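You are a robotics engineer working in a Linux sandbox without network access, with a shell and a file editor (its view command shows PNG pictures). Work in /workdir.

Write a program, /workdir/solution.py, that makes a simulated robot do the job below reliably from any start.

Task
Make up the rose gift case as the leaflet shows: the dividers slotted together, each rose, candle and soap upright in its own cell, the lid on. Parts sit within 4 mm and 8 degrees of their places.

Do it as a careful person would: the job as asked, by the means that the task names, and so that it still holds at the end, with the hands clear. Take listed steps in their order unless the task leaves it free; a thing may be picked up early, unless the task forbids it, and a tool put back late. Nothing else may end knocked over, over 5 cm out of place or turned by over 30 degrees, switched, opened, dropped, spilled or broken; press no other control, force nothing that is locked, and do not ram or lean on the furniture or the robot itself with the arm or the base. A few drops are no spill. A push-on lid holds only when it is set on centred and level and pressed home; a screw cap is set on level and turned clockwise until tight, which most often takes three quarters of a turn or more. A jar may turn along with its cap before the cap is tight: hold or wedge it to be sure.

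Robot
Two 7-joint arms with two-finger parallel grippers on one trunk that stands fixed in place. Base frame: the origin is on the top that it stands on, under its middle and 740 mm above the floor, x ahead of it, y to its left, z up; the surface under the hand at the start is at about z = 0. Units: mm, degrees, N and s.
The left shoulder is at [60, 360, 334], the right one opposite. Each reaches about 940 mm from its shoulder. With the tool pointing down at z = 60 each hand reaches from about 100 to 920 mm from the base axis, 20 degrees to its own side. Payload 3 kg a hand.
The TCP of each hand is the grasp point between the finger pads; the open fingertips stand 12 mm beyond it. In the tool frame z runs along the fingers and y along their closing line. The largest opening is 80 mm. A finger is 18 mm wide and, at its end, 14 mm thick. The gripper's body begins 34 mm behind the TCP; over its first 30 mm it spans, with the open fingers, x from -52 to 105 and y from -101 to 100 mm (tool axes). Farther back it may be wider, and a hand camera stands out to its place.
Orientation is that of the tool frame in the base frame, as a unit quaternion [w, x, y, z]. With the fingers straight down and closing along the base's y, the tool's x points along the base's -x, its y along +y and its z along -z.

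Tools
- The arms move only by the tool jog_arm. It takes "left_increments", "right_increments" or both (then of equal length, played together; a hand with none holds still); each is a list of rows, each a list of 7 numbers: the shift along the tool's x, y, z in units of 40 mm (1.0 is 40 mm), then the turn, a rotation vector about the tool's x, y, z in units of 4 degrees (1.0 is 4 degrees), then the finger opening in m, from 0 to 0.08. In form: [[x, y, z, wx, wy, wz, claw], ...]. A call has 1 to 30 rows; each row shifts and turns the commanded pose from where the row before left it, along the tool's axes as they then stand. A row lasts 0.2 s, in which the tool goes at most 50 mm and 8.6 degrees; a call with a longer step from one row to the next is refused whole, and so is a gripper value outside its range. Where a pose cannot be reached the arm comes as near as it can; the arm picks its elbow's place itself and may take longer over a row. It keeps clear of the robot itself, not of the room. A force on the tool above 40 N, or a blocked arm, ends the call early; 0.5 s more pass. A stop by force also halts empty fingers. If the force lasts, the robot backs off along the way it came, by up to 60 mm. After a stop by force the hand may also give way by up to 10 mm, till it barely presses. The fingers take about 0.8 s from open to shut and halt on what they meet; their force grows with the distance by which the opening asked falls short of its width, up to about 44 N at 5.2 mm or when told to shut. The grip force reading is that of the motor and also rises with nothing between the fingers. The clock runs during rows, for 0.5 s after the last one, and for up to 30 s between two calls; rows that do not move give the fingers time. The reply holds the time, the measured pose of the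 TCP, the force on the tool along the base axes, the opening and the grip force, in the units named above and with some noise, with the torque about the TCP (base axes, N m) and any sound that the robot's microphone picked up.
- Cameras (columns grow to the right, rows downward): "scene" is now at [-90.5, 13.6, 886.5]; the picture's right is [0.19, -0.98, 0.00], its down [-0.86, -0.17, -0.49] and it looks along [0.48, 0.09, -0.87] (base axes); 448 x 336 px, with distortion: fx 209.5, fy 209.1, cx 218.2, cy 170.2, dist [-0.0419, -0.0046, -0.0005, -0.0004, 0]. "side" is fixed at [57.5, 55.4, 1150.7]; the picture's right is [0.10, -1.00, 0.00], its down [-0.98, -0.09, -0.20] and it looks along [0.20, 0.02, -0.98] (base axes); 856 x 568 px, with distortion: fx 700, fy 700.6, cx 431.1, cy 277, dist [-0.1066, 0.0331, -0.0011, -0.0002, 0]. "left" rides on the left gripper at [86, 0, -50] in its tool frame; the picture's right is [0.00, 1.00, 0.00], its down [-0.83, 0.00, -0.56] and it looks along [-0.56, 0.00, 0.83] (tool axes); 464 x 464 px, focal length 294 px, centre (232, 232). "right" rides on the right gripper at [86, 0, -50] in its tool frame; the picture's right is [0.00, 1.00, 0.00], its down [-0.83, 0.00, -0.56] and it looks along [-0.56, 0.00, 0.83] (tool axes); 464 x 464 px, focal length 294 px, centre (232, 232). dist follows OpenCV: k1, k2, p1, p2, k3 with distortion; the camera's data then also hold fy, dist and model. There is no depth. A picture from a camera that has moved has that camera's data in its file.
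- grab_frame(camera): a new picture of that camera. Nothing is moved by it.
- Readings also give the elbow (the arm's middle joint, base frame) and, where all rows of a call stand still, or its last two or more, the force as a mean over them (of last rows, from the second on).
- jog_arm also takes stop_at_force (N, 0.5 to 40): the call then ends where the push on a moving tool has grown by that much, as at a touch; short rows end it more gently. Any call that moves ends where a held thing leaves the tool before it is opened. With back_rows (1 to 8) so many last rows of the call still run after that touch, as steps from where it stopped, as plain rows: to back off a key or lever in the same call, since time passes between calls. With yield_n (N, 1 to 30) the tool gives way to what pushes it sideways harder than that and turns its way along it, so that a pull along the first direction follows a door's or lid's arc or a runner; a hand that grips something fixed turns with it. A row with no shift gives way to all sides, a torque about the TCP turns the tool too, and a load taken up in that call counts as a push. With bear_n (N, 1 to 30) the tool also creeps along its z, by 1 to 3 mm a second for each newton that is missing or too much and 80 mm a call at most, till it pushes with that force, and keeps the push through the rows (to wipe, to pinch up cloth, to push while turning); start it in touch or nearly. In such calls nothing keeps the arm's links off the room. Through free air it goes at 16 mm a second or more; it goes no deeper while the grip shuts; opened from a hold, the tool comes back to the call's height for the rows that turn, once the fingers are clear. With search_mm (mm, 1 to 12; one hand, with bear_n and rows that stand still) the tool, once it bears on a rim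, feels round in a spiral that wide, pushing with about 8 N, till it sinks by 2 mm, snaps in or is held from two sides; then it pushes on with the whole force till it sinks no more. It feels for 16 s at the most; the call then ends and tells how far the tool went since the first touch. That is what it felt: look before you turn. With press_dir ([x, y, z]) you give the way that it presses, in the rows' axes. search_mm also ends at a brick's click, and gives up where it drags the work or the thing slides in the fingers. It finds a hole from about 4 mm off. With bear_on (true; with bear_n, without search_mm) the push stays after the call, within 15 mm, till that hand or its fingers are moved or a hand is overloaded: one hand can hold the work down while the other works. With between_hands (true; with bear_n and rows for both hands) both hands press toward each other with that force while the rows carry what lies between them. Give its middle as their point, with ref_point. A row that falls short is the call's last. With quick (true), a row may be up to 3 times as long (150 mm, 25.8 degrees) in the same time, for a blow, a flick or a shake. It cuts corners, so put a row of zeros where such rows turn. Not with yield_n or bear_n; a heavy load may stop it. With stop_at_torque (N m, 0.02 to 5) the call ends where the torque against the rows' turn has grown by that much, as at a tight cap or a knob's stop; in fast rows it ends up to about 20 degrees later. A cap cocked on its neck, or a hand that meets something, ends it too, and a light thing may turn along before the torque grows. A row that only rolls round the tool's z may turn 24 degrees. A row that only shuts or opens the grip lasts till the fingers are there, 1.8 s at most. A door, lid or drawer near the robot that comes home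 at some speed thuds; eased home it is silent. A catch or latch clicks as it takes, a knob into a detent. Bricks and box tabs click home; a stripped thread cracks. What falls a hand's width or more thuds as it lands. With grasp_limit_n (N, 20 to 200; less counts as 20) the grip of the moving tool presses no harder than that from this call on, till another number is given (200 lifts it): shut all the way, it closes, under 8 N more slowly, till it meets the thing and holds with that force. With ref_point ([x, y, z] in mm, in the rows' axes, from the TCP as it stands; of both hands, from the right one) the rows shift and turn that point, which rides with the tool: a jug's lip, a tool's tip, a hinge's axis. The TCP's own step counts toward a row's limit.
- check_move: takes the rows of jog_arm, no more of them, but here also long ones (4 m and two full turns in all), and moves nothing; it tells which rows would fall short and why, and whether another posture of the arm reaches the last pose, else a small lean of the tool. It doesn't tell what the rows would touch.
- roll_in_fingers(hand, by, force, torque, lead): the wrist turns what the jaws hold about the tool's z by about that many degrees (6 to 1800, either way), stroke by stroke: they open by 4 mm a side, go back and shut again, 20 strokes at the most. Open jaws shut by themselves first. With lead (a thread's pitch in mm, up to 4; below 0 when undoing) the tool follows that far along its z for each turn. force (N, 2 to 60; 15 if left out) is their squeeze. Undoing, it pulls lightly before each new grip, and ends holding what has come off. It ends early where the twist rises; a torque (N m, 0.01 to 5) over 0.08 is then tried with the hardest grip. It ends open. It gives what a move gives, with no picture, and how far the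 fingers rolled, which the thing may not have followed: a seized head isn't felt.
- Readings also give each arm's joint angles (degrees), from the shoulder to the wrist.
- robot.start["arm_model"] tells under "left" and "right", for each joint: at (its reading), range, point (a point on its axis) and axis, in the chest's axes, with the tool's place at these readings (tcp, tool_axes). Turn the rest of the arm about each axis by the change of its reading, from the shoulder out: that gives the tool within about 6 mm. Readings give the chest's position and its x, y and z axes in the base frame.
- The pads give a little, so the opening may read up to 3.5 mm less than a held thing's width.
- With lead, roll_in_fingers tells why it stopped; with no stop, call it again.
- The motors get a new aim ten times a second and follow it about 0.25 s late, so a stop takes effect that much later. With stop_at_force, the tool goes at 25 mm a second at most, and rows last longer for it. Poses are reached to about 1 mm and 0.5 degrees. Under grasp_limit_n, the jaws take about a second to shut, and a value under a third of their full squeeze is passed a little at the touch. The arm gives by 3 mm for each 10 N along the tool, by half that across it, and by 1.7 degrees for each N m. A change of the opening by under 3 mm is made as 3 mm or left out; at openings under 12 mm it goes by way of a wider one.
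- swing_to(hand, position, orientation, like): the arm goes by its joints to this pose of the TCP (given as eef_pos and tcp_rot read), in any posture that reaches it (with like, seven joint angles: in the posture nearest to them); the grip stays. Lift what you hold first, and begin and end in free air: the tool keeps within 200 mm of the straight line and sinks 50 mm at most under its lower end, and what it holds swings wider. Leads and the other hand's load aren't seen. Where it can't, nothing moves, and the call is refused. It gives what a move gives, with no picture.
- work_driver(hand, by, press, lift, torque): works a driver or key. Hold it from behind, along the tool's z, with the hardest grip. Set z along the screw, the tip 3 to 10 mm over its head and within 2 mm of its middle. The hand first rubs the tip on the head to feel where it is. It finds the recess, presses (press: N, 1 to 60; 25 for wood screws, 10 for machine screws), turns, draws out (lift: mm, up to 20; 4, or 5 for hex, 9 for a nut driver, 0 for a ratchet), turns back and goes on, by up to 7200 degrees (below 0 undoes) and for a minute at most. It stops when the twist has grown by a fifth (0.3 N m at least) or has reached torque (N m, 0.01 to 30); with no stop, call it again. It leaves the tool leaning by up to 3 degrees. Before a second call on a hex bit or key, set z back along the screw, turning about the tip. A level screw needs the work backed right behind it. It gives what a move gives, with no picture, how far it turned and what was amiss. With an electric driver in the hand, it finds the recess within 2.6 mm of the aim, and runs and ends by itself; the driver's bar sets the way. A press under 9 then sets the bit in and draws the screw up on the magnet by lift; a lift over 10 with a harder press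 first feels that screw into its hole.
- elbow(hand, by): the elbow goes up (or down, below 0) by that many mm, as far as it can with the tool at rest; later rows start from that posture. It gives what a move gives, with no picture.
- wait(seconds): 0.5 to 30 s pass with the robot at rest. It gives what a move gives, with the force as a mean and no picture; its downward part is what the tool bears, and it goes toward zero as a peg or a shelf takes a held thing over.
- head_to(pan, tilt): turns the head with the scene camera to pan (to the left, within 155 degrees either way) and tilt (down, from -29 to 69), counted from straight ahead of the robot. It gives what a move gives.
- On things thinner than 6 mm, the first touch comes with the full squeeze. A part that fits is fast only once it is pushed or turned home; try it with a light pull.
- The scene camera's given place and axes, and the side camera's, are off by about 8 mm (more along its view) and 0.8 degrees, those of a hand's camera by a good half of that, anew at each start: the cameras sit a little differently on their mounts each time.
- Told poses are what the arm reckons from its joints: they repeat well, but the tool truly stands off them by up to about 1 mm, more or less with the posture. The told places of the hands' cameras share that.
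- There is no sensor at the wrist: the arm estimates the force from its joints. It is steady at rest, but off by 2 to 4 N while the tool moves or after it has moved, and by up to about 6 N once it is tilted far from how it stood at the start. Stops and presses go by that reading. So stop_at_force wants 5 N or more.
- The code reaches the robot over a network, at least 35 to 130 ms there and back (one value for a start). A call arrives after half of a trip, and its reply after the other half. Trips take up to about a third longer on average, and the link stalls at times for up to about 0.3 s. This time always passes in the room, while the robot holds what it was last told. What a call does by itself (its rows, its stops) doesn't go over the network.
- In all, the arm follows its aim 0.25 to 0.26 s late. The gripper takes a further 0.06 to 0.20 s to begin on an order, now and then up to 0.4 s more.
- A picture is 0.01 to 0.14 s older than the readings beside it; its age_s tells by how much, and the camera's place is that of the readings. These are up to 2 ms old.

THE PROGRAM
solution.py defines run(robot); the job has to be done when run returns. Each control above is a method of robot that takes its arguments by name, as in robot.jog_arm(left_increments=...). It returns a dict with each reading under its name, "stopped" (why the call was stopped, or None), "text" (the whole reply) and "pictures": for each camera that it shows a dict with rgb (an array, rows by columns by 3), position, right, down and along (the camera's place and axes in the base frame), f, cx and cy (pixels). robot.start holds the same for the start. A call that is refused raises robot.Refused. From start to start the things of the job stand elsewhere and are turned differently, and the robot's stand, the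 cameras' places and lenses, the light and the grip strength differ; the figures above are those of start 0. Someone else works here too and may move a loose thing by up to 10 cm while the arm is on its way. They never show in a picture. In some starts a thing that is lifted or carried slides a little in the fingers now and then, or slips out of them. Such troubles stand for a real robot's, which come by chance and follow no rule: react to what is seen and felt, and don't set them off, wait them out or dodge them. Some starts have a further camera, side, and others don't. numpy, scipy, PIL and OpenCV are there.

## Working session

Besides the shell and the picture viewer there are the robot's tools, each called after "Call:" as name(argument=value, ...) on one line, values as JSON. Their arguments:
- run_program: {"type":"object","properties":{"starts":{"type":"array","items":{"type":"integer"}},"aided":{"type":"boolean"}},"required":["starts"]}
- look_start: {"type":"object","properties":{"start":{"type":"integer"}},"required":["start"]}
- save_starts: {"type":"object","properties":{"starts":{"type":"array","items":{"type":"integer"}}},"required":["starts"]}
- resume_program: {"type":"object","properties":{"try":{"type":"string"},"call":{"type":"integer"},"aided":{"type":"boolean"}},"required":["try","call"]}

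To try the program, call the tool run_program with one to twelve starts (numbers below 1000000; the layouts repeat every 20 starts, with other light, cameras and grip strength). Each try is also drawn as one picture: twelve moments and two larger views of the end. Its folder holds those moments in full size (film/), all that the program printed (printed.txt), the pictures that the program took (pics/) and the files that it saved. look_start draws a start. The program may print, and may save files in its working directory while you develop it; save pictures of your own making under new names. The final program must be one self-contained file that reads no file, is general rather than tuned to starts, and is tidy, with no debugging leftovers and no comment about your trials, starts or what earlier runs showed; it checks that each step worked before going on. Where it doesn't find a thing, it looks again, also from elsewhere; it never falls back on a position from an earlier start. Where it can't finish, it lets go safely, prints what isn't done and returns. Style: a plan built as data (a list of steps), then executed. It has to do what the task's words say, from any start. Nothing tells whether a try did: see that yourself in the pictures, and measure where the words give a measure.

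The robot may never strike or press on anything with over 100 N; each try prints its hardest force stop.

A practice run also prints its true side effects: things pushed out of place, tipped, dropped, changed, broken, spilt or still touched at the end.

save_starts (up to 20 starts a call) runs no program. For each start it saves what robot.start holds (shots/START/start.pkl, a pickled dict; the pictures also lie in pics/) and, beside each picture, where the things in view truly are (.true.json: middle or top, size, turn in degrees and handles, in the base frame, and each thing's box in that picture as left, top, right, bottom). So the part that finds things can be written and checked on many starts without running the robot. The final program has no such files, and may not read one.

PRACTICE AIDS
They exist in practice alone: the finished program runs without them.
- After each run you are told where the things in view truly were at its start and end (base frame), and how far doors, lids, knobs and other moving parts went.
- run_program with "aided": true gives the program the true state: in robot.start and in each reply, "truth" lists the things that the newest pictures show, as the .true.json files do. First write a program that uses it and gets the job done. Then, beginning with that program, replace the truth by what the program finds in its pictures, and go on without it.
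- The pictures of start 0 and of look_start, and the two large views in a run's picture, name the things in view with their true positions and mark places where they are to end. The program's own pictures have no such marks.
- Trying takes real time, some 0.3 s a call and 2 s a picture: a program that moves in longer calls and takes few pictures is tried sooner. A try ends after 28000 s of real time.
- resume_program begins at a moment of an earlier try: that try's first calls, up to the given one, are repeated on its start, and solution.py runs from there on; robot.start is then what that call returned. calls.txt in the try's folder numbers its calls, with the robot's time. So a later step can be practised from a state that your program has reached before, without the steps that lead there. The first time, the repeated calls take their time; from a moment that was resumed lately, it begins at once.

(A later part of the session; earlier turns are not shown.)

```bash
cd /workdir; cat src/e_scene.py; ls runs/030_start59 runs/030_start59/film; head -c 1500 runs/030_start59/calls.txt
```

```text
# ---------------------------------------------------------------- what is known of the table

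FEET = [np.vstack([circle_points(radius, z, 12) for z in (0, 330)]) + (x, y, 0)
        for x, y, radius in ((35, 360, 110), (35, -360, 110), (0, 0, 70))]


def at_rest(frame):
    """A round part's frame, set straight on the ground if it nearly is."""
    if tilt_of(frame) > 11:
        return frame
    x, y, z = carry(frame, (WAIST + 5) * UP)
    return pose([x, y, ground_near(z - WAIST - 5)])


class Scene:
    """The things on the table as they were last seen, and the looks that keep them up to date."""

    def __init__(self):
        self.things = []
        self.room = np.array([(-400.0, -640.0, 0.0), (690.0, 640.0, 2000.0)])
        self.chart = Chart(5.0)
        self.mat = np.zeros(self.chart.places.shape[:2], np.float32)
        self.wood = self.mat.copy()
        self.views = []  # the last pictures of loose things
        self.last_seen = {}  # for each kind, where a thing of it last went missing

    def all(self, *kinds):
        return [thing for thing in self.things if thing.kind in kinds]

    def one(self, kind):
        return next(iter(self.all(kind)), None)

    def loose(self, *kinds):
        return [thing for thing in self.all(*kinds) if thing.step is None]

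    def fallen(self):
        return [thing for thing in self.things if thing.fallen]

    def forget(self, thing):
        """Notes that a thing is no longer where it was."""
        self.things = [other for other in self.things if other is not thing]
        self.last_seen[thing.kind] = thing.middle() * (1, 1, 0)

    def put(self, kind, frame):
        """Notes where the only thing of a kind is; what stands in the case goes along with it."""
        thing = self.one(kind)
        if thing is None:
            self.things.append(Thing(kind, frame))
            return
        if frame[:3, 0] @ thing.frame[:3, 0] < 0:
            frame = frame @ pose(rot=turn(2, 180))
        if kind == 'case':
            for each in [other for other in self.things if other is not thing and self.in_case(other.middle())]:
                each.frame = frame @ inverse(thing.frame) @ each.frame
        thing.frame = frame

    def in_case(self, point):
        """Whether a point is in the case or over it."""
        return (np.abs(carry(inverse(self.one('case').frame), point)[:2]) < CASE_FOOT).all()

    def clutter(self, *without):
        """Everything but some things; while the table is unknown, all the room that things may take up."""
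        points = [thing.points() for thing in self.things if thing not in without]
        points.append(np.insert(self.chart.places[::2, ::2][self.mat[::2, ::2] > 0.5], 2, MAT_TOP, axis=1))
        if not self.one('leaflet'):
            points += [surface_points('leaflet') + (480, y, 0) for y in (-200, 200)]
        if not self.one('case') or not self.wood.any():
            points.append(sheet_points((220, 700), KNOB_TOP + MAT_TOP, 25) + (400, 0, 0))
        return Clutter(np.vstack(points), self.room)

    def solids(self, *kinds):
        return [solid for thing in self.all(*kinds) for solid in thing.solids()]

    def screens(self, kind):
        """The solids that may hide a round part or be mistaken for it; the case's floor can shine like a pale one."""
        if 'white' in BODY_TINTS[kind]:
            return [self.one('case').points()] + self.solids('lid', 'leaflet') + FEET
        return self.solids('case', 'leaflet') + [thing.points() for thing in self.all(*DIVIDERS) if thing.step]

    def free_places(self, thing, away_from):
        """Level poses for a thing with room around them, and more toward some points; and how much room each has."""
        chart = self.chart

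        def gaps_to(points):
            return cKDTree(points[points[:, 2] < 120, :2]).query(chart.places, distance_upper_bound=150)[0]

        gaps = gaps_to(np.vstack([other.points() for other in self.things if other is not thing] + FEET))
        free = (gaps > 28) & (gaps_to(away_from) > 40) & (np.abs(chart.places[..., 1]) < self.room[1, 1] - 60)
        usable = (chart.places[..., 0] > 270) & (chart.places[..., 0] < self.room[1, 0] - 160)
        usable &= (np.indices(usable.shape) % 5 == 0).all(0)
        frames, rooms = [], []
        for yaw in [0] if thing.kind in PROFILES else yaw_of(thing.frame) + np.array([0, 45, 90, 135]):
            foot = sheet_points(surface_points(thing.kind).max(0)[:2].clip(10) + 8, 0, 4) @ turn(2, yaw).T
            on_mat, bare = (chart.mean_over(layer, foot) > 0.97
                            for layer in (self.mat, np.float32(self.wood > 0.5) * (1 - self.mat)))
            fit = usable & (chart.mean_over(np.float32(free), foot) > 0.9999) & (on_mat | bare | (thing.kind == 'lid'))
            frames.append(pose(np.c_[chart.places[fit], MAT_TOP * on_mat[fit]], turn(2, yaw)))
            rooms.append(chart.mean_over(np.float32(gaps.clip(0, 130)), foot)[fit])
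        return np.concatenate(frames), np.concatenate(rooms)

    # ---- looks

    def views_of(self, arm, target, offsets, swerves=repeat(0)):
        """Pictures of a place from some offsets, as far as the arm gets there."""
        clutter = self.clutter()
        views = [arm.go_look(np.add(target, offset), target, clutter, swerve)
                 for offset, swerve in zip(offsets, swerves)]
        return [view for view in views if view]

    def pair_over(self, arm, target, height, apart, yaw=None):
        """Two pictures of a place from above, some way apart across a direction."""
        views, outward = [], turn(2, bearing(np.subtract(target, arm.chain.shoulder)) if yaw is None else yaw)
        offsets = [outward @ (x * apart, y * apart, height) for x, y in ((0, -0.5), (0, 0.5), (0.7, 0), (-0.7, 0))]
        offsets[:2] = sorted(offsets[:2], key=lambda offset: norm(target + offset - arm.tool[:3, 3]))
        while offsets and len(views) < 2:
            views += self.views_of(arm, target, [offsets.pop(0)])
        if len(views) < 2:
            raise Trouble(f'the {arm.name} hand cannot look at {np.round(target)}')
        return views

    def survey(self, arm, height=440):
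        """Pictures of an arm's half of the table."""
        return [view for y in (450, 240, 30) for view in self.views_of(arm, (350, arm.side * y, 0), [(30, 0, height)])]

    def calibrate(self, arm, survey):
        """Finds the case, and by it how the camera truly sits on the hand."""
        arm.cast = colour_cast(survey)
        rough = spot_case(survey)
        for height in (400, 480, 440):
            views = self.views_of(arm, rough[:3, 3] + CASE_TOP * UP,
                                  [(20, 0, 330), (30, 0, 200), (-10, -75, 215), (-75, 0, 165), (-10, 75, 215)],
                                  [0, 0, 90, 0, -90])
            guesses = arm.random.normal(0, [4, 4, 9, 0.3, 0.3, 0.3], (20 * (len(views) > 2), 6))
            for frame, arm.lens in filter(None, (fit_lens(views, guess) for guess in guesses)):
                self.put('case', frame)
                views[0].refresh()
                arm.lens = refine_lens(views)
                for view in survey:
                    view.refresh()
                return
            rough = spot_case(self.survey(arm, height)[1:])
        raise Trouble('the case is not to be seen')

    def track_case(self, views, hidden=()):
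        """Updates the case's place by some pictures and aligns them to it; returns whether they show it."""
        frames = [refit_case(view, self.one('case').frame, list(hidden) + self.solids(*PROFILES)) for view in views]
        if any(frame is None for frame in frames):
            return False
        self.put('case', pose(carry(frames[-1], CASE_TOP * UP) * (1, 1, 0), turn(2, yaw_of(frames[-1]))))
        for view, frame in zip(views, frames):
            view.align(frame, self.one('case').frame)
        return True

    def find_case(self, arm):
        """Looks for the case from above, where it was and farther off."""
        for height in (280, 430):
            views = self.pair_over(arm, self.one('case').frame[:3, 3], height, 110)
            frame, fit = best_fit([fit_level(views, CASE_MARKS, guess, [20, 20, 10], (12, 8, 4, 2, 2))
                                   for guess in both_ways(spot_case(views))])
            if fit.shares().min() > 0.55 and fit.met.sum() > 130:
                self.put('case', frame)
                return
        raise Trouble('the case is not to be seen')

    def inspect(self, arm, spot, height, apart):
        """Pictures of a spot in the case, each aligned by the rim: two some way apart, or one from straight above."""
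        for _ in range(2):
            case = self.one('case').frame
            views = [] if apart else self.views_of(arm, carry(case, spot), [height * UP])
            views = views or self.pair_over(arm, carry(case, spot), height, apart or 40, yaw_of(case) + 45)
            if self.track_case(views):
                return views
            self.find_case(arm)
        raise Trouble('the case does not stay in sight')

    def look_around(self, arm, target, yaw=None):
        """Looks at a place from above, notes what is there, and returns the loose things seen."""
        self.views = self.pair_over(arm, target, 280, 150, yaw)
        self.note_ground(self.views)
        return self.update(self.views)

    def look_closely(self, arm, thing):
        """Measures how a round part lies or leans."""
        self.views = self.views[-1:] + self.pair_over(arm, thing.middle(), 150, 170)
        layers = [thing.middle() * (1, 1, 0) + sheet_points((8, 8), z + WAIST, 4) for z in (0, MAT_TOP)]
        rating, frame = spot_fallen_round(self.views, thing.kind, layers, self.screens(thing.kind))
        LOG('close rating', rating)
        if rating < 0.6:
            self.forget(thing)
            raise Trouble(f'the {thing.kind} cannot be made out')
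        thing.frame = at_rest(frame)

    def look_in_case(self, arm, kind):
        """Looks for a round part that has fallen into the case or onto it."""
        views, case = self.inspect(arm, CASE_TOP * UP, 230, 0), self.one('case')
        ways = turn(2, arm.random.uniform(0, 120) + np.array([0, 120, 240]))
        views += self.views_of(arm, carry(case.frame, CASE_TOP * UP), ways @ (110, 0, 200))
        alike = [other for other in PROFILES if set(TINTS_OF[other]) & set(TINTS_OF[kind])]
        layers = [carry(case.frame, sheet_points(CASE_RIM, z + WAIST, 8))
                  for z in (CASE_FLOOR, CASE_TOP, CASE_FLOOR + 2 * WAIST)]
        rating, frame = spot_fallen_round(views, kind, layers, self.solids(*alike))
        LOG('in the case', kind, rating, Thing(kind, frame).middle(), tilt_of(frame))
        if rating > 0.65:
            self.things.append(Thing(kind, frame, fallen=True))

    def look_for_divider(self, arm, kind, spot):
        """Looks around a spot for a divider that may have fallen, and then closely at the likeliest one."""
        hidden, yaw = self.solids(*DIVIDERS, 'leaflet'), arm.random.uniform(0, 90)
        views = self.pair_over(arm, spot, 270, 240, yaw) + self.pair_over(arm, spot, 270, 240, yaw + 90)
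        rating, frame = spot_fallen_divider(views, kind, hidden)
        LOG('fallen?', kind, rating, Thing(kind, frame).middle(), tilt_of(frame))
        views += self.pair_over(arm, carry(frame, middle_of(kind)), 170, 220, yaw_of(frame))
        rating, frame = spot_fallen_divider(views, kind, hidden)
        LOG('fallen!', kind, rating, Thing(kind, frame).middle(), tilt_of(frame), frame[2, 0])
        if rating > 0.6:
            thing = Thing(kind, pose([*frame[:2, 3], ground_near(frame[2, 3])], turn(2, yaw_of(frame))))
            astray = norm(Thing(kind, frame).points() - thing.points()).max() > 4.5
            self.things.append(Thing(kind, frame, fallen=True) if astray or self.in_case(thing.middle()) else thing)

    # ---- what pictures tell

    def confirm(self, thing, view):
        """Refines a thing's place by a close picture; returns whether it still is there."""
        kind, frame, views = thing.kind, thing.frame, self.views + [view]
        if kind in DIVIDERS:
            frame, share = refit_divider(view, kind, frame)
            there = share > 0.4
        elif kind == 'lid':
            frame, fit = fit_free(views, 'gold', LID_MARKS, frame, [3, 3, 3, 2, 2, 3], (5, 3, 2))
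            LOG('lid', fit.values, fit.shares(), fit.shown.sum(1))
            there = fit.shares()[-1] > 0.3
        else:
            frame, misfit = fit_round(views, kind, thing.middle(), self.screens(kind), frame[:3, 2])
            LOG('round', frame is not None and (frame[:3, 3] - thing.frame[:3, 3], misfit, body_share([view], kind, frame)))
            there = misfit < 2.5 and body_share([view], kind, frame) > 0.5 and difference(frame, thing.frame)[0] < 5
            frame = there and at_rest(pose(frame[:3, 3], thing.frame[:3, :3]))
        if there:
            thing.frame = frame
        return there

    def measure_placed(self, kind, place, views):
        """The frame of a part that was set at a place in the case, or None if it is not to be seen there."""
        if kind in DIVIDERS:
            return fit_sunk_divider(views, kind, place, self.solids(*PROFILES))
        if kind == 'lid':
            frame, fit = fit_free(views, 'gold', LID_MARKS, place, [6, 6, 10, 6, 6, 4], (12, 8, 4, 3, 2))
            LOG('lid on', (inverse(place) @ frame)[:3, 3], rotation_vector((inverse(place) @ frame)[:3, :3]), fit.shares())
            return frame if fit.shares().min() > 0.4 else None
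        return fit_in_cell(views[0], kind, place)

    def note_ground(self, views):
        """Notes where the mats are and where the table top is bare."""
        mat, seen = self.chart.lay(views, lambda view: cv2.medianBlur(view.mask('mat'), 5), MAT_TOP)
        wood, _ = self.chart.lay(views, lambda view: cv2.medianBlur(view.mask('wood'), 5), 0)
        mat = cv2.morphologyEx(np.float32(mat > 0.5), cv2.MORPH_OPEN, np.ones((3, 3), np.uint8))
        mat = cv2.morphologyEx(mat, cv2.MORPH_CLOSE, np.ones((13, 13), np.uint8))
        self.mat, self.wood = np.where(seen > 0.5, mat, self.mat), np.where(seen > 0.5, wood, self.wood)

    def note_room(self):
        """Lets the arms go as far sideways as the table was seen to reach."""
        wide = np.flatnonzero((self.wood > 0.7).sum(0) > 12)
        ends = self.chart.places[0, wide[[0, -1]], 1]
        self.room[:, 1] = min(ends[0] + 10, self.room[0, 1]), max(ends[1] - 10, self.room[1, 1])

    def note_leaflet(self, views):
        rating, frame = spot_leaflet(views)
        if rating > 0.6:
            self.put('leaflet', frame)

    def update(self, views):
        """Notes the loose things that some pictures show; returns them."""
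        return self.note_lid(views) + self.note_dividers(views) + self.note_rounds(views)

    def note_lid(self, views):
        missed = 'lid' in self.last_seen and all(lid.fallen for lid in self.all('lid'))
        if missed:
            frame = fit_lid(views, (MAT_TOP, 24, 40), ((0, 0), (9, 0), (-9, 0), (0, 9), (0, -9)))
        else:
            frame = fit_lid(views, (MAT_TOP,), ((0, 0),))
        if frame is None or frame[2, 3] < -5 or self.in_case(frame[:3, 3]) and not missed:
            return []
        self.put('lid', frame)
        self.one('lid').fallen = missed and (self.in_case(frame[:3, 3])
                                             or carry(frame, corners(LID_SIDES))[:, 2].max() > 16)
        return self.all('lid')

    def note_dividers(self, views):
        if sum(thing.step is not None for thing in self.all(*DIVIDERS)) == 4:
            return []
        found = []
        for rough in spot_edges(views, MAT_TOP, [self.one('case').points()] + self.solids('lid', 'leaflet')):
            if all((np.abs(carry(inverse(other.frame), rough[:3, 3])[:2]) > (150, 15)).any() for other in found):
                found += filter(None, [measure_divider(views, rough)])
        for thing in self.loose(*DIVIDERS):
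            fit = fit_level(views, edge_marks(80), thing.frame, [0.1, 3, 1], (4, 2))[1]
            if fit.shown.mean() > 0.8 and fit.met.sum() < 0.3 * fit.shown.sum():
                self.forget(thing)
        return self.replace(found, DIVIDERS)

    def note_rounds(self, views):
        for thing in self.loose(*PROFILES):
            in_sight = [view for view in views if view.shows(thing.points()).all()]
            if in_sight and body_share(in_sight, thing.kind, thing.frame) < 0.15:
                self.forget(thing)
        found = []
        for tint in ('red rose', 'soap', 'white rose'):
            hidden = self.screens(tint)
            for middle in spot_rounds(views, tint, hidden, self.room):
                kind = pale_kind(views, middle, hidden) if tint == 'white rose' else tint
                known = [thing for thing in self.all(*PROFILES) if norm((thing.middle() - middle)[:2]) < 22]
                in_sight = [view for view in views if view.shows(middle)[0]]
                if self.in_case(middle) or len(in_sight) < 1 + bool(known):
                    continue
                frame, misfit = fit_round(in_sight, kind, middle, hidden)
                if misfit < 2.5 and body_share(in_sight, kind, frame) > 0.25 and not self.in_case(frame[:3, 3]):
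                    found.append(Thing(kind, at_rest(frame)))
        return self.replace(found, PROFILES)

    def replace(self, found, kinds):
        """Notes some loose things in place of those of some kinds that were thought to be there."""
        for thing in found:
            for other in self.loose(*kinds):
                if norm(other.middle() - thing.middle()) < 25:
                    self.things.remove(other)
            self.things.append(thing)
        return [thing for thing in found if thing in self.things]
runs/030_start59:
calls.txt
data.pkl
film
film.png
log.txt
pics
printed.txt
solution.py

runs/030_start59/film:
00_0s.png
01_40s.png
02_80s.png
03_111s.png
04_164s.png
05_233s.png
06_331s.png
07_455s.png
08_625s.png
09_734s.png
10_858s.png
11_975s.png
1 1.2 s jog_arm
2 2.4 s jog_arm
3 4.8 s swing_to
4 7.5 s swing_to
5 8.6 s wait
6 8.6 s grab_frame
7 9.0 s check_move
8 11.1 s jog_arm
9 12.2 s wait
10 12.2 s grab_frame
11 12.5 s check_move
12 14.4 s jog_arm
13 15.5 s wait
14 15.5 s grab_frame
15 16.5 s check_move
16 17.9 s jog_arm
17 18.9 s wait
18 19.0 s grab_frame
19 19.2 s check_move
20 20.8 s jog_arm
21 21.8 s wait
22 21.9 s grab_frame
23 24.3 s swing_to
24 25.4 s wait
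25 25.4 s grab_frame
26 28.1 s swing_to
27 29.2 s wait
28 29.2 s grab_frame
29 31.0 s swing_to
30 33.1 s swing_to
31 34.7 s swing_to
32 35.8 s swing_to
33 36.9 s wait
34 36.9 s grab_frame
35 40.3 s swing_to
36 43.0 s swing_to
37 43.1 s check_move
38 45.8 s jog_arm
39 46.9 s wait
40 46.9 s grab_frame
41 47.1 s check_move
42 49.3 s jog_arm
43 50.3 s wait
44 50.4 s grab_frame
45 50.6 s check_move
46 52.5 s jog_arm
47 53.6 s wait
48 53.6 s grab_frame
49 54.5 s check_move
50 56.2 s jog_arm
51 57.3 s wait
52 57.4 s grab_frame
53 57.6 s check_move
54 59.1 s jog_arm
55 60.2 s wait
56 60.2 s grab_frame
57 62.6 s swing_to
58 63.7 s wait
59 63.7 s grab_frame
60 66.2 s swing_to
61 67.3 s wait
62 67.4 s grab_frame
63 69.4 s swing_to
64 70.5 s wait
65 70.5 s grab_frame
66 79.8 s swing_to
67 80.8 s wait
68 80.9 s grab_frame
69 82.5 s swing_to
70 83.6 s wait
71 83.6 s grab_frame
72 90.9 s swing_to
73 93.3 s swing_to
74 94.9 s jog_arm
75 97.8 s swing_to
76 99.8 s swing_to
77 99.9 s check_move
78 100.9 s wait
79 101.0 s grab_frame
80 101.1 s check_move
81 101.9 s jog_arm
82
```

```bash
cd /workdir; cat src/b_motion.py; cat t73.py; cat dev.py
```

```text
# ---------------------------------------------------------------- moving an arm

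ROW_SECONDS, ROW_SHIFT, ROW_TURN, ROWS_A_CALL = 0.2, 40.0, 4.0, 30
NO_POINTS, NO_BALLS, NO_BOXES = np.zeros((0, 3)), np.zeros((0, 4)), np.zeros((0, 2, 3))


class Stopped(Trouble):
    """The robot ended a move early."""


class Touched(Stopped):
    """The robot ended a move at a force."""


class Lost(Stopped):
    """What the hand held has slipped out of it."""


@dataclass
class Option:
    """One way to do something: poses to pass in straight moves, and how good that is."""
    score: float
    way: list
    thing: object = None  # what is picked up there,
    hold: np.ndarray = None  # the tool's pose in that thing's frame,
    spin: float = 0.0  # and by how much the thing is turned on its place
    posture: np.ndarray = None


def best_first(options):
    return sorted(options, key=lambda option: -option.score)


class Clutter:
    """What an arm has to keep clear of: some points, and the sides of the box that it has to stay in."""

    def __init__(self, points, room):
        self.points, self.room = points, room
        self.tree = cKDTree(points)

    def gaps_to_room(self, points):
        return np.minimum(points - self.room[0], self.room[1] - points).min(-1)

    def gap_to_boxes(self, tool, boxes, enough=30.0):
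        ends = carry(tool, box_corners(boxes))
        near = self.points[((self.points > ends.min(0) - enough) & (self.points < ends.max(0) + enough)).all(1)]
        return box_gaps(boxes, carry(inverse(tool), near)).min(initial=min(enough, self.gaps_to_room(ends).min()))

    def let_through(self, options, opening, gap):
        """Those options that leave the hand a gap, the best first; more room counts in their favour."""
        boxes, passed = np.vstack([HAND_BOXES, finger_boxes(opening)]), []
        for option in options:
            room = min(self.gap_to_boxes(tool, boxes) for tool in option.way)
            if room >= gap:
                passed.append(replace(option, score=option.score + 2 * min(room, 10)))
        return best_first(passed)

    def gaps_to_balls(self, middles, radii):
        gaps = np.minimum(self.gaps_to_room(middles), self.tree.query(middles, distance_upper_bound=130)[0])
        return (gaps - radii).min(-1)


class Arm:
    """One arm with its hand: what it last read, where it is told to be, and how it gets elsewhere."""

    def __init__(self, robot, name):
        self.robot, self.name = robot, name
        self.chain = Chain(robot.start['arm_model'][name], robot.start['chest position'])
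        self.side = np.sign(self.chain.shoulder[1])
        self.neighbour = NO_BALLS  # the other arm, where it rests
        self.load = NO_BOXES
        self.lens, self.cast = np.zeros(6), np.zeros(2)
        self.random = np.random.default_rng(0)
        self.read(robot.start)
        self.aim, self.opening = self.tool, min(self.width, 80.0)

    def read(self, reply):
        w, x, y, z = reply[self.name + '_tcp_rot']
        self.tool = pose(reply[self.name + '_eef_pos'], Rotation.from_quat([x, y, z, w]).as_matrix())
        self.posture = np.array(reply[self.name + '_joint angles'], float)
        self.width = reply[self.name + '_width']

    def take_in(self, reply):
        """Reads the reply to a move, and raises if the move was cut short."""
        self.read(reply)
        why = reply['stopped']
        if why:
            self.aim = self.tool
            kind = Lost if 'left the' in why else Touched if 'force' in why or 'touch' in why else Stopped
            raise kind(f'the {self.name} arm {why}')

    def look(self):
        """A picture from the hand's camera, once the arm has come to rest."""
        self.read(self.robot.wait(seconds=0.5))
        return View(self.robot.grab_frame(camera=self.name)['pictures'][self.name], self)

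    def boxes(self, opening=None):
        return np.vstack([HAND_BOXES, finger_boxes(self.width if opening is None else opening), self.load])

    def body(self):
        """The whole arm as balls, for the other one to keep clear of."""
        links = as_balls(self.chain.balls(*self.chain.frames(self.posture))[0], BALL_RADIUS)
        hand = [(0, -65, -75), (0, 0, -75), (0, 65, -75), (75, 0, -75), (0, -30, -20), (0, 30, -20)]
        return np.vstack([links, as_balls(carry(self.tool, hand), 55)])

    # ---- clearance

    def own_gaps(self, postures, clutter):
        """For each posture, the least gap of the links from anything and of the hand from the robot."""
        rots, origins = self.chain.frames(postures)
        middles = self.chain.balls(rots, origins)
        inner, outer, moving = BALL_LINK <= 2, BALL_LINK >= 5, BALL_LINK >= 2
        gaps = (norm(middles[:, inner, None] - middles[:, None, outer])
                - BALL_RADIUS[inner, None] - BALL_RADIUS[outer]).min((1, 2))
        foreign = np.vstack([self.neighbour, MAST])
        gaps = np.minimum(gaps, (norm(middles[:, moving, None] - foreign[:, :3])
                                 - BALL_RADIUS[moving, None] - foreign[:, 3]).min((1, 2)) - 10)
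        gaps = np.minimum(gaps, clutter.gaps_to_balls(middles[:, moving], BALL_RADIUS[moving]) - 5)
        foreign = np.vstack([foreign, COLUMNS])
        around = np.concatenate([middles[:, inner], np.tile(foreign[:, :3], (len(middles), 1, 1))], 1)
        local = np.einsum('nbi,nij->nbj', around - origins[:, -1:], rots[:, -1])
        hand = box_gaps(np.vstack([HAND_BOXES[1:], finger_boxes(80)[[0, 3]], self.load]), local)
        gaps = np.minimum(gaps, (hand - np.r_[BALL_RADIUS[inner], foreign[:, 3]]).min(1))
        forearm = np.einsum('nbi,nij->nbj', middles[:, BALL_LINK == 5] - origins[:, -1:], rots[:, -1])
        return np.minimum(gaps, (box_gaps(HAND_BOXES[2:4], forearm) - BALL_RADIUS[BALL_LINK == 5]).min(1) + 15)

    def ease(self, postures, clutter):
        """How comfortable each posture is, by its gaps and by the room left in the joints; under 0 is unfit."""
        gaps, room = self.own_gaps(postures, clutter), self.chain.room_in_joints(postures)
        return np.minimum(np.minimum(gaps, 45), 3 * (room - 2))

    def is_clear(self, postures, clutter, margin):
        """Whether a way keeps a margin; near its ends it need not be wider than it is there."""
        own = self.own_gaps(postures, clutter)
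        if own.min() < min(10, own[0] - 2, own[-1] - 2):
            return False
        rots, origins = self.chain.frames(postures)
        boxes = self.boxes()
        gaps = np.array([clutter.gap_to_boxes(pose(origin, rot), boxes)
                         for origin, rot in zip(origins[:, -1], rots[:, -1])])
        return gaps.min() >= min(margin, gaps[0] - 2, gaps[-1] - 2)

    # ---- straight moves

    def rows(self, goals, speed, turn_speed=38.0):
        """Rows of jog_arm from the present aim through some poses, slowing down at the last."""
        rows, at = [], self.aim
        for goal in goals:
            distance, angle = difference(at, goal)
            count = int(np.ceil(max(distance / speed, angle / turn_speed) / ROW_SECONDS + 1e-6))
            shares = list(np.arange(1, count + 1) / count)
            if goal is goals[-1] and max(distance / 10, angle / 3) > count:
                shares.insert(-1, 1 - 0.2 / count)
            origin = at
            for share in shares:
                to = between(origin, goal, share)
                step = inverse(at) @ to
                rows.append([*step[:3, 3] / ROW_SHIFT, *rotation_vector(step[:3, :3]) / ROW_TURN,
                             self.opening / 1000])
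                at = to
        return [[float(value) for value in row] for row in rows]

    def still_rows(self):
        return [[0.0] * 6 + [self.opening / 1000]] * 2

    def jog(self, rows, **options):
        for first in range(0, len(rows), ROWS_A_CALL):
            reply = self.robot.jog_arm(**{self.name + '_increments': rows[first:first + ROWS_A_CALL]}, **options)
            self.take_in(reply)

    def move(self, *goals, speed=120.0, **options):
        """Takes the tool through some poses in straight lines."""
        self.jog(self.rows(goals, speed), **options)
        distance, angle = difference(self.tool, goals[-1])
        self.aim = goals[-1]
        if distance > 6 or angle > 3:
            self.aim = self.tool
            raise Trouble(f'the {self.name} arm fell short by {distance:.0f} mm and {angle:.0f} degrees')

    def settle(self, goal, within=0.45):
        """Corrects the aim until the tool stands at a pose as exactly as it will."""
        for _ in range(3):
            distance, angle = difference(self.tool, goal)
            if distance < within and angle < within / 2:
                break
            self.move(goal @ inverse(self.tool) @ self.aim, speed=40.0)

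    def feel(self, by, force, speed=20.0):
        """Shifts the tool until it touches something; returns how much of the way was left."""
        goal = shifted(self.tool, by)
        try:
            self.move(shifted(self.aim, by), speed=speed, stop_at_force=force)
        except Touched:
            return (goal[:3, 3] - self.tool[:3, 3]) @ unit(by)
        return 0.0

    def feel_around(self, radius, force):
        """Bears down on what the tool has touched and feels around for a place where it sinks."""
        with suppress(Stopped):
            self.jog(self.still_rows(), bear_n=force, search_mm=radius, press_dir=(-self.tool[2, :3]).tolist())
        self.aim = self.tool

    def can_move(self, *goals):
        rows = self.rows(goals, speed=2000.0, turn_speed=400.0)
        reply = self.robot.check_move(**{self.name + '_increments': rows})
        return 'fall short' not in reply['text']

    def grip(self, opening, **options):
        self.opening = float(np.clip(opening, 0, 80))
        self.jog(self.still_rows(), **options)

    def trace(self, posture, goals):
        """The postures that straight moves through some poses would pass, or None."""
        tools, at = [], self.chain.tool(posture)
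        for goal in goals:
            distance, angle = difference(at, goal)
            count = int(max(distance / 25, angle / 8)) + 1
            tools += [between(at, goal, (k + 1) / count) for k in range(count)]
            at = goal
        return self.chain.follow(posture, tools)

    # ---- swings

    def joint_line(self, start, end):
        return np.linspace(start, end, int(np.abs(end - start).max() / 4) + 2)

    def route(self, goal, clutter, margin):
        """Postures to pass on the way to a posture, or None."""
        start = self.posture

        def clear(*stops):
            line = np.vstack([self.joint_line(a, b) for a, b in zip(stops, stops[1:])])
            return self.is_clear(line, clutter, margin)

        if clear(start, goal):
            return [goal]
        lifted = []
        for posture in (start, goal):
            way = self.trace(posture, [shifted(self.chain.tool(posture), 90 * UP)])
            lifted.append(posture if way is None else way[-1])
        if clear(start, *lifted, goal):
            return lifted + [goal]
        for spread in np.repeat([10, 20, 35, 50], 25):
            via = (lifted[0] + lifted[1]) / 2 + self.random.normal(0, spread, 7)
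            via = np.clip(via, self.chain.low + 10, self.chain.high - 10)
            if self.own_gaps(via, clutter)[0] > 25 and self.chain.tool(via)[2, 3] > 120:
                for stops in ([via], [lifted[0], via, lifted[1]]):
                    if clear(start, *stops, goal):
                        return stops + [goal]
        return None

    def swing(self, stops):
        """Goes through some postures, in pieces short enough to leave the robot no other way to choose.

        Returns whether the robot took them all."""
        for stop in stops:
            line = self.joint_line(self.posture, stop)
            points = self.chain.frames(line)[1][:, -1]
            first = 0
            while first < len(line) - 1 and np.abs(line[-1] - line[first]).max() > 1:
                last = first + 1
                while last < len(line) - 1 and last - first < 40 and self.is_direct(points[first:last + 2]):
                    last += 1
                while not self.swing_once(line[last]):
                    last = (first + last) // 2
                    if last == first:
                        return False
                first = last
        return True

    @staticmethod
    def is_direct(points):
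        chord = np.linspace(points[0], points[-1], len(points))
        return norm(points - chord).max() < 130 and points[:, 2].min() > chord[:, 2].min() - 25

    def swing_once(self, posture):
        goal = self.chain.tool(posture)
        x, y, z, w = Rotation.from_matrix(goal[:3, :3]).as_quat()
        try:
            reply = self.robot.swing_to(hand=self.name, position=goal[:3, 3].tolist(), like=posture.tolist(),
                                        orientation=[float(w), float(x), float(y), float(z)])
        except self.robot.Refused:
            LOG('  ## from', self.posture.round(), self.tool[:3, 3].round(), 'to', posture.round(), goal[:3, 3].round())
            return False
        self.take_in(reply)
        self.aim = self.tool
        return True

    # ---- getting somewhere

    def stances(self, way, clutter):
        """Postures at the first of some poses from which straight moves get through the rest.

        Returns pairs of a score and a posture, the best first."""
        postures = self.chain.postures(way[-1])
        if not len(postures):
            return []
        ease = self.ease(postures, clutter)
        change = np.abs(postures - self.posture) @ [1, 1, 1, 1, 1, 1, 0.4]
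        scores = np.where(ease > 0, ease - 0.03 * change - 0.04 * np.abs(postures[:, [2, 4]]).sum(1), -np.inf)
        found, tried = [], []
        for k in np.argsort(-scores):
            if len(tried) == 4 or not np.isfinite(scores[k]):
                break
            if any(np.abs(postures[k] - other).max() < 25 for other in tried):
                continue
            tried.append(postures[k])
            back = self.trace(postures[k], way[::-1])
            least = -1 if back is None else self.ease(back, clutter).min()
            if least > 0:
                found.append((scores[k] + min(least - ease[k], 0) - max(20 - least, 0), back[-1]))
        return sorted(found, key=lambda pair: -pair[0])

    def glides(self, posture, way, clutter, margin):
        """Clear routes in straight moves from a posture to a way and through it: their ease and their stops."""
        here, goal = self.chain.tool(posture), way[0]
        heights = max(here[2, 3], goal[2, 3]) + np.array([0, 30, 70])
        leads = [[]] + [[shifted(end, (z - end[2, 3]) * UP) for end in (here, goal)] for z in heights]
        leads.append([self.clear_of_shoulder(between(here, goal, 0.5), heights[1])])
        present = self.ease(posture[None], clutter)[0]
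        for lead in leads:
            there = self.trace(posture, lead + [goal])
            rest = None if there is None else self.trace(there[-1], way)
            if rest is not None and self.is_clear(np.vstack([posture, there]), clutter, margin):
                on_the_way, at_the_end = self.ease(there, clutter).min(), self.ease(rest, clutter).min()
                yield at_the_end if on_the_way > present - 3 else min(on_the_way, at_the_end), lead

    def clear_of_shoulder(self, tool, z):
        """A pose moved to a height, and outward to where the arm is not folded."""
        outward = (tool[:3, 3] - self.chain.shoulder) * (1, 1, 0)
        return shifted(tool, unit(outward) * max(380 - norm(outward), 0) + (z - tool[2, 3]) * UP)

    def glide(self, way, clutter, margin, least):
        """Goes to the first pose of a way in straight moves, if that leaves the arm fit for the rest."""
        for ease, lead in self.glides(self.posture, way, clutter, margin):
            if ease >= least and self.can_move(*lead, *way):
                self.move(*lead, way[0], speed=130 if len(self.load) else 200)
                return True
        return False

    def reach(self, way, clutter, margin=15.0):
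        """Goes to the first of some poses, in a posture from which the rest can follow in straight moves.

        Returns whether it found a way there."""
        for unfold in (True, False):
            distance, angle = difference(self.aim, way[0])
            if len(self.load) or distance < 250 and angle < 50:
                if self.glide(way, clutter, margin, least=5 if len(self.load) else 18):
                    return True
            for _, posture in self.stances(way, clutter):
                stops = self.route(posture, clutter, margin)
                if stops and self.swing(stops) and (len(way) == 1 or self.can_move(*way)):
                    return True
            if self.glide(way, clutter, margin, least=1):
                return True
            if not (unfold and self.glide([self.clear_of_shoulder(self.aim, self.aim[2, 3] + 60)], clutter, 5, -10)):
                return False

    def reach_any(self, options, clutter):
        """Goes to the start of the first option that it finds a way to, and returns that option."""
        for option in options:
            if self.reach(option.way, clutter):
                return option
        raise Trouble(f'the {self.name} arm finds no way')

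    def swerve(self, tool):
        """By how much a pose has the camera face away from straight out."""
        return wrap(bearing(-tool[:3, 0]) - bearing(tool[:3, 3] - self.chain.shoulder))

    def rank(self, options, clutter, count=5):
        """The first few of some options that the arm can follow, scored anew, with the postures to begin in."""
        ranked = []
        for option in options:
            stances = self.stances(option.way, clutter)
            if stances:
                ranked.append(replace(option, score=option.score + stances[0][0], posture=stances[0][1]))
            if len(ranked) == count:
                break
        return best_first(ranked)

    def rank_onward(self, posture, options, clutter, count=4):
        """As `rank`, but favouring what straight moves from a posture lead to."""
        ranked = []
        for option in self.rank(options, clutter, count):
            ease = next(self.glides(posture, option.way, clutter, 10), (-1,))[0]
            ranked.append(replace(option, score=option.score + (ease if ease > 5 else -40)))
        return best_first(ranked)

    def go_look(self, eye, target, clutter, swerve):
        """A picture of a place from some point, with the hand turned about `swerve` from straight out; or None."""
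        ahead = bearing(np.subtract(target, self.chain.shoulder)) + swerve
        options = [Option(-0.2 * abs(off) - 0.05 * abs(wrap(ahead + off - bearing(-self.tool[:3, 0]))),
                          [facing(eye, target, ahead + off)]) for off in range(-180, 180, 30)]
        for option in self.rank(clutter.let_through(options, self.width, 18), clutter, count=3):
            if self.reach(option.way, clutter):
                return self.look()
        return None
exec(open('dev.py').read())
A=rep('030_start59');ims=[]
L=[t for t in A[30].things if t.kind=='leaflet'][0];print(L.frame[:3,3],yaw_of(L.frame))
for k in range(len(A)):
    v=A[k];P=carry(L.frame,[(0,-210,0),(0,210,0)]);px=v.project(P)
    ok=((px>0)&(px<464)).all(1)&(carry(inverse(v.camera),P)[:,2]>30)
    if ok.any() and 14<k<75:
        im=bgr(v);dots(im,v,carry(L.frame,line_points((0,-210,0),(0,210,0),10)));cv2.putText(im,str(k),(5,30),0,1,(0,0,255),2);ims.append(cv2.resize(im,(260,260)))
print(len(ims));ims+=[ims[0]*0]*(-len(ims)%6)
cv2.imwrite('v/b.png',np.vstack([np.hstack(ims[i:i+6]) for i in range(0,len(ims),6)]))
import pickle,glob,time,sys
for f in("a_geom","b_motion","c_parts","d_vision","d2_fallen","e_scene"): exec(open(f'src/{f}.py').read())
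from mont import mont
np.set_printoptions(linewidth=200,suppress=True,precision=2)
def LOG(*a): pass
class FA:
    def __init__(s): s.lens=np.zeros(6);s.cast=np.zeros(2)
def load(r):
    D=pickle.load(open(r,'rb'));A={'left':FA(),'right':FA()};V={'left':[],'right':[]}
    for d in D['data']:
        a=A[d['hand']];a.tool=d['tool'];a.width=d['width'];v=View(d['pic'],a);v.tag=d['tag'];v.raw=d['pic']['rgb'];V[d['hand']].append(v)
    T={}
    for t in D['truth']: T.setdefault(t['name'],[]).append(t)
    return A,V,T
def tagged(V,*t): return [v for v in V if v.tag in t]
RUNS=sorted(glob.glob('runs/00[56]*/data.pkl'))
def dots(im,v,P,c=(0,255,0),k=1):
    for p in (v.project(P)+.5)*k-.5:
        if abs(p).max()<3000: cv2.circle(im,tuple((p*8).round().astype(int)),4,c,-1,shift=3)
def bgr(v,k=1): return cv2.resize(v.raw[...,::-1],None,fx=k,fy=k,interpolation=cv2.INTER_CUBIC)
def loadcal(r):
    cal=pickle.load(open('v/cal.pkl','rb'));A,V,T=load(r)
    for h in A:
        A[h].cast,A[h].lens,c=cal[r,h]
        for v in V[h]: v.refresh()
    return A,V,T,c
def crop(v,P,mm,size=300,pts=None):
    c=v.project(np.array(P,float));z=norm(v.eye-P);k=size/(mm*294/z)
    M=np.array([[k,0,size/2-k*c[0]],[0,k,size/2-k*c[1]]]);im=cv2.warpAffine(v.raw[...,::-1],M,(size,size),flags=cv2.INTER_CUBIC)
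    if pts is not None:
        for p in (v.project(pts)-c)*k+size/2: cv2.circle(im,tuple((p*8).round().astype(int)),5,(0,255,0),-1,shift=3)
    return im
PAL=np.array([(90,160,210),(60,70,110),(160,255,255),(255,255,255),(200,150,130),(255,60,170),(0,0,255),(0,160,0),(0,140,255)],'u1')
def labcrop(v,P,mm,size=300,pts=None):
    raw=v.raw;v.raw=PAL[v.labels][...,::-1].copy();v.raw[v.free<.5]//=2;im=crop(v,P,mm,size,pts);v.raw=raw;return im
def rep(run):
    D=pickle.load(open(glob.glob(f'runs/{run}/data.pkl')[0],'rb'))
    class L(list):
        def __getitem__(s,k):
            if isinstance(k,slice): return [s[i] for i in range(*k.indices(len(s)))]
            d=list.__getitem__(s,k)
            if 'v' not in d:
                a=FA();a.tool=d['tool'];a.width=d['width'];a.name=d['hand']
                last=[e for e in D['data'] if e['hand']==d['hand']][-1];a.lens=last['lens'];a.cast=last['cast']
                p=dict(d['pic']);p['rgb']=cv2.imdecode(p['rgb'],1);v=View(p,a);v.raw=p['rgb'];v.tag=d['tag'];v.truth=d['truth'] or [];v.things=[Thing(*t) for t in d['things']];v.held=d['held'];v.n=k;d['v']=v
            return d['v']
    return L(D['data'])
def solids(v,*k): return [t.points() for t in v.things if t.kind in k]
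```

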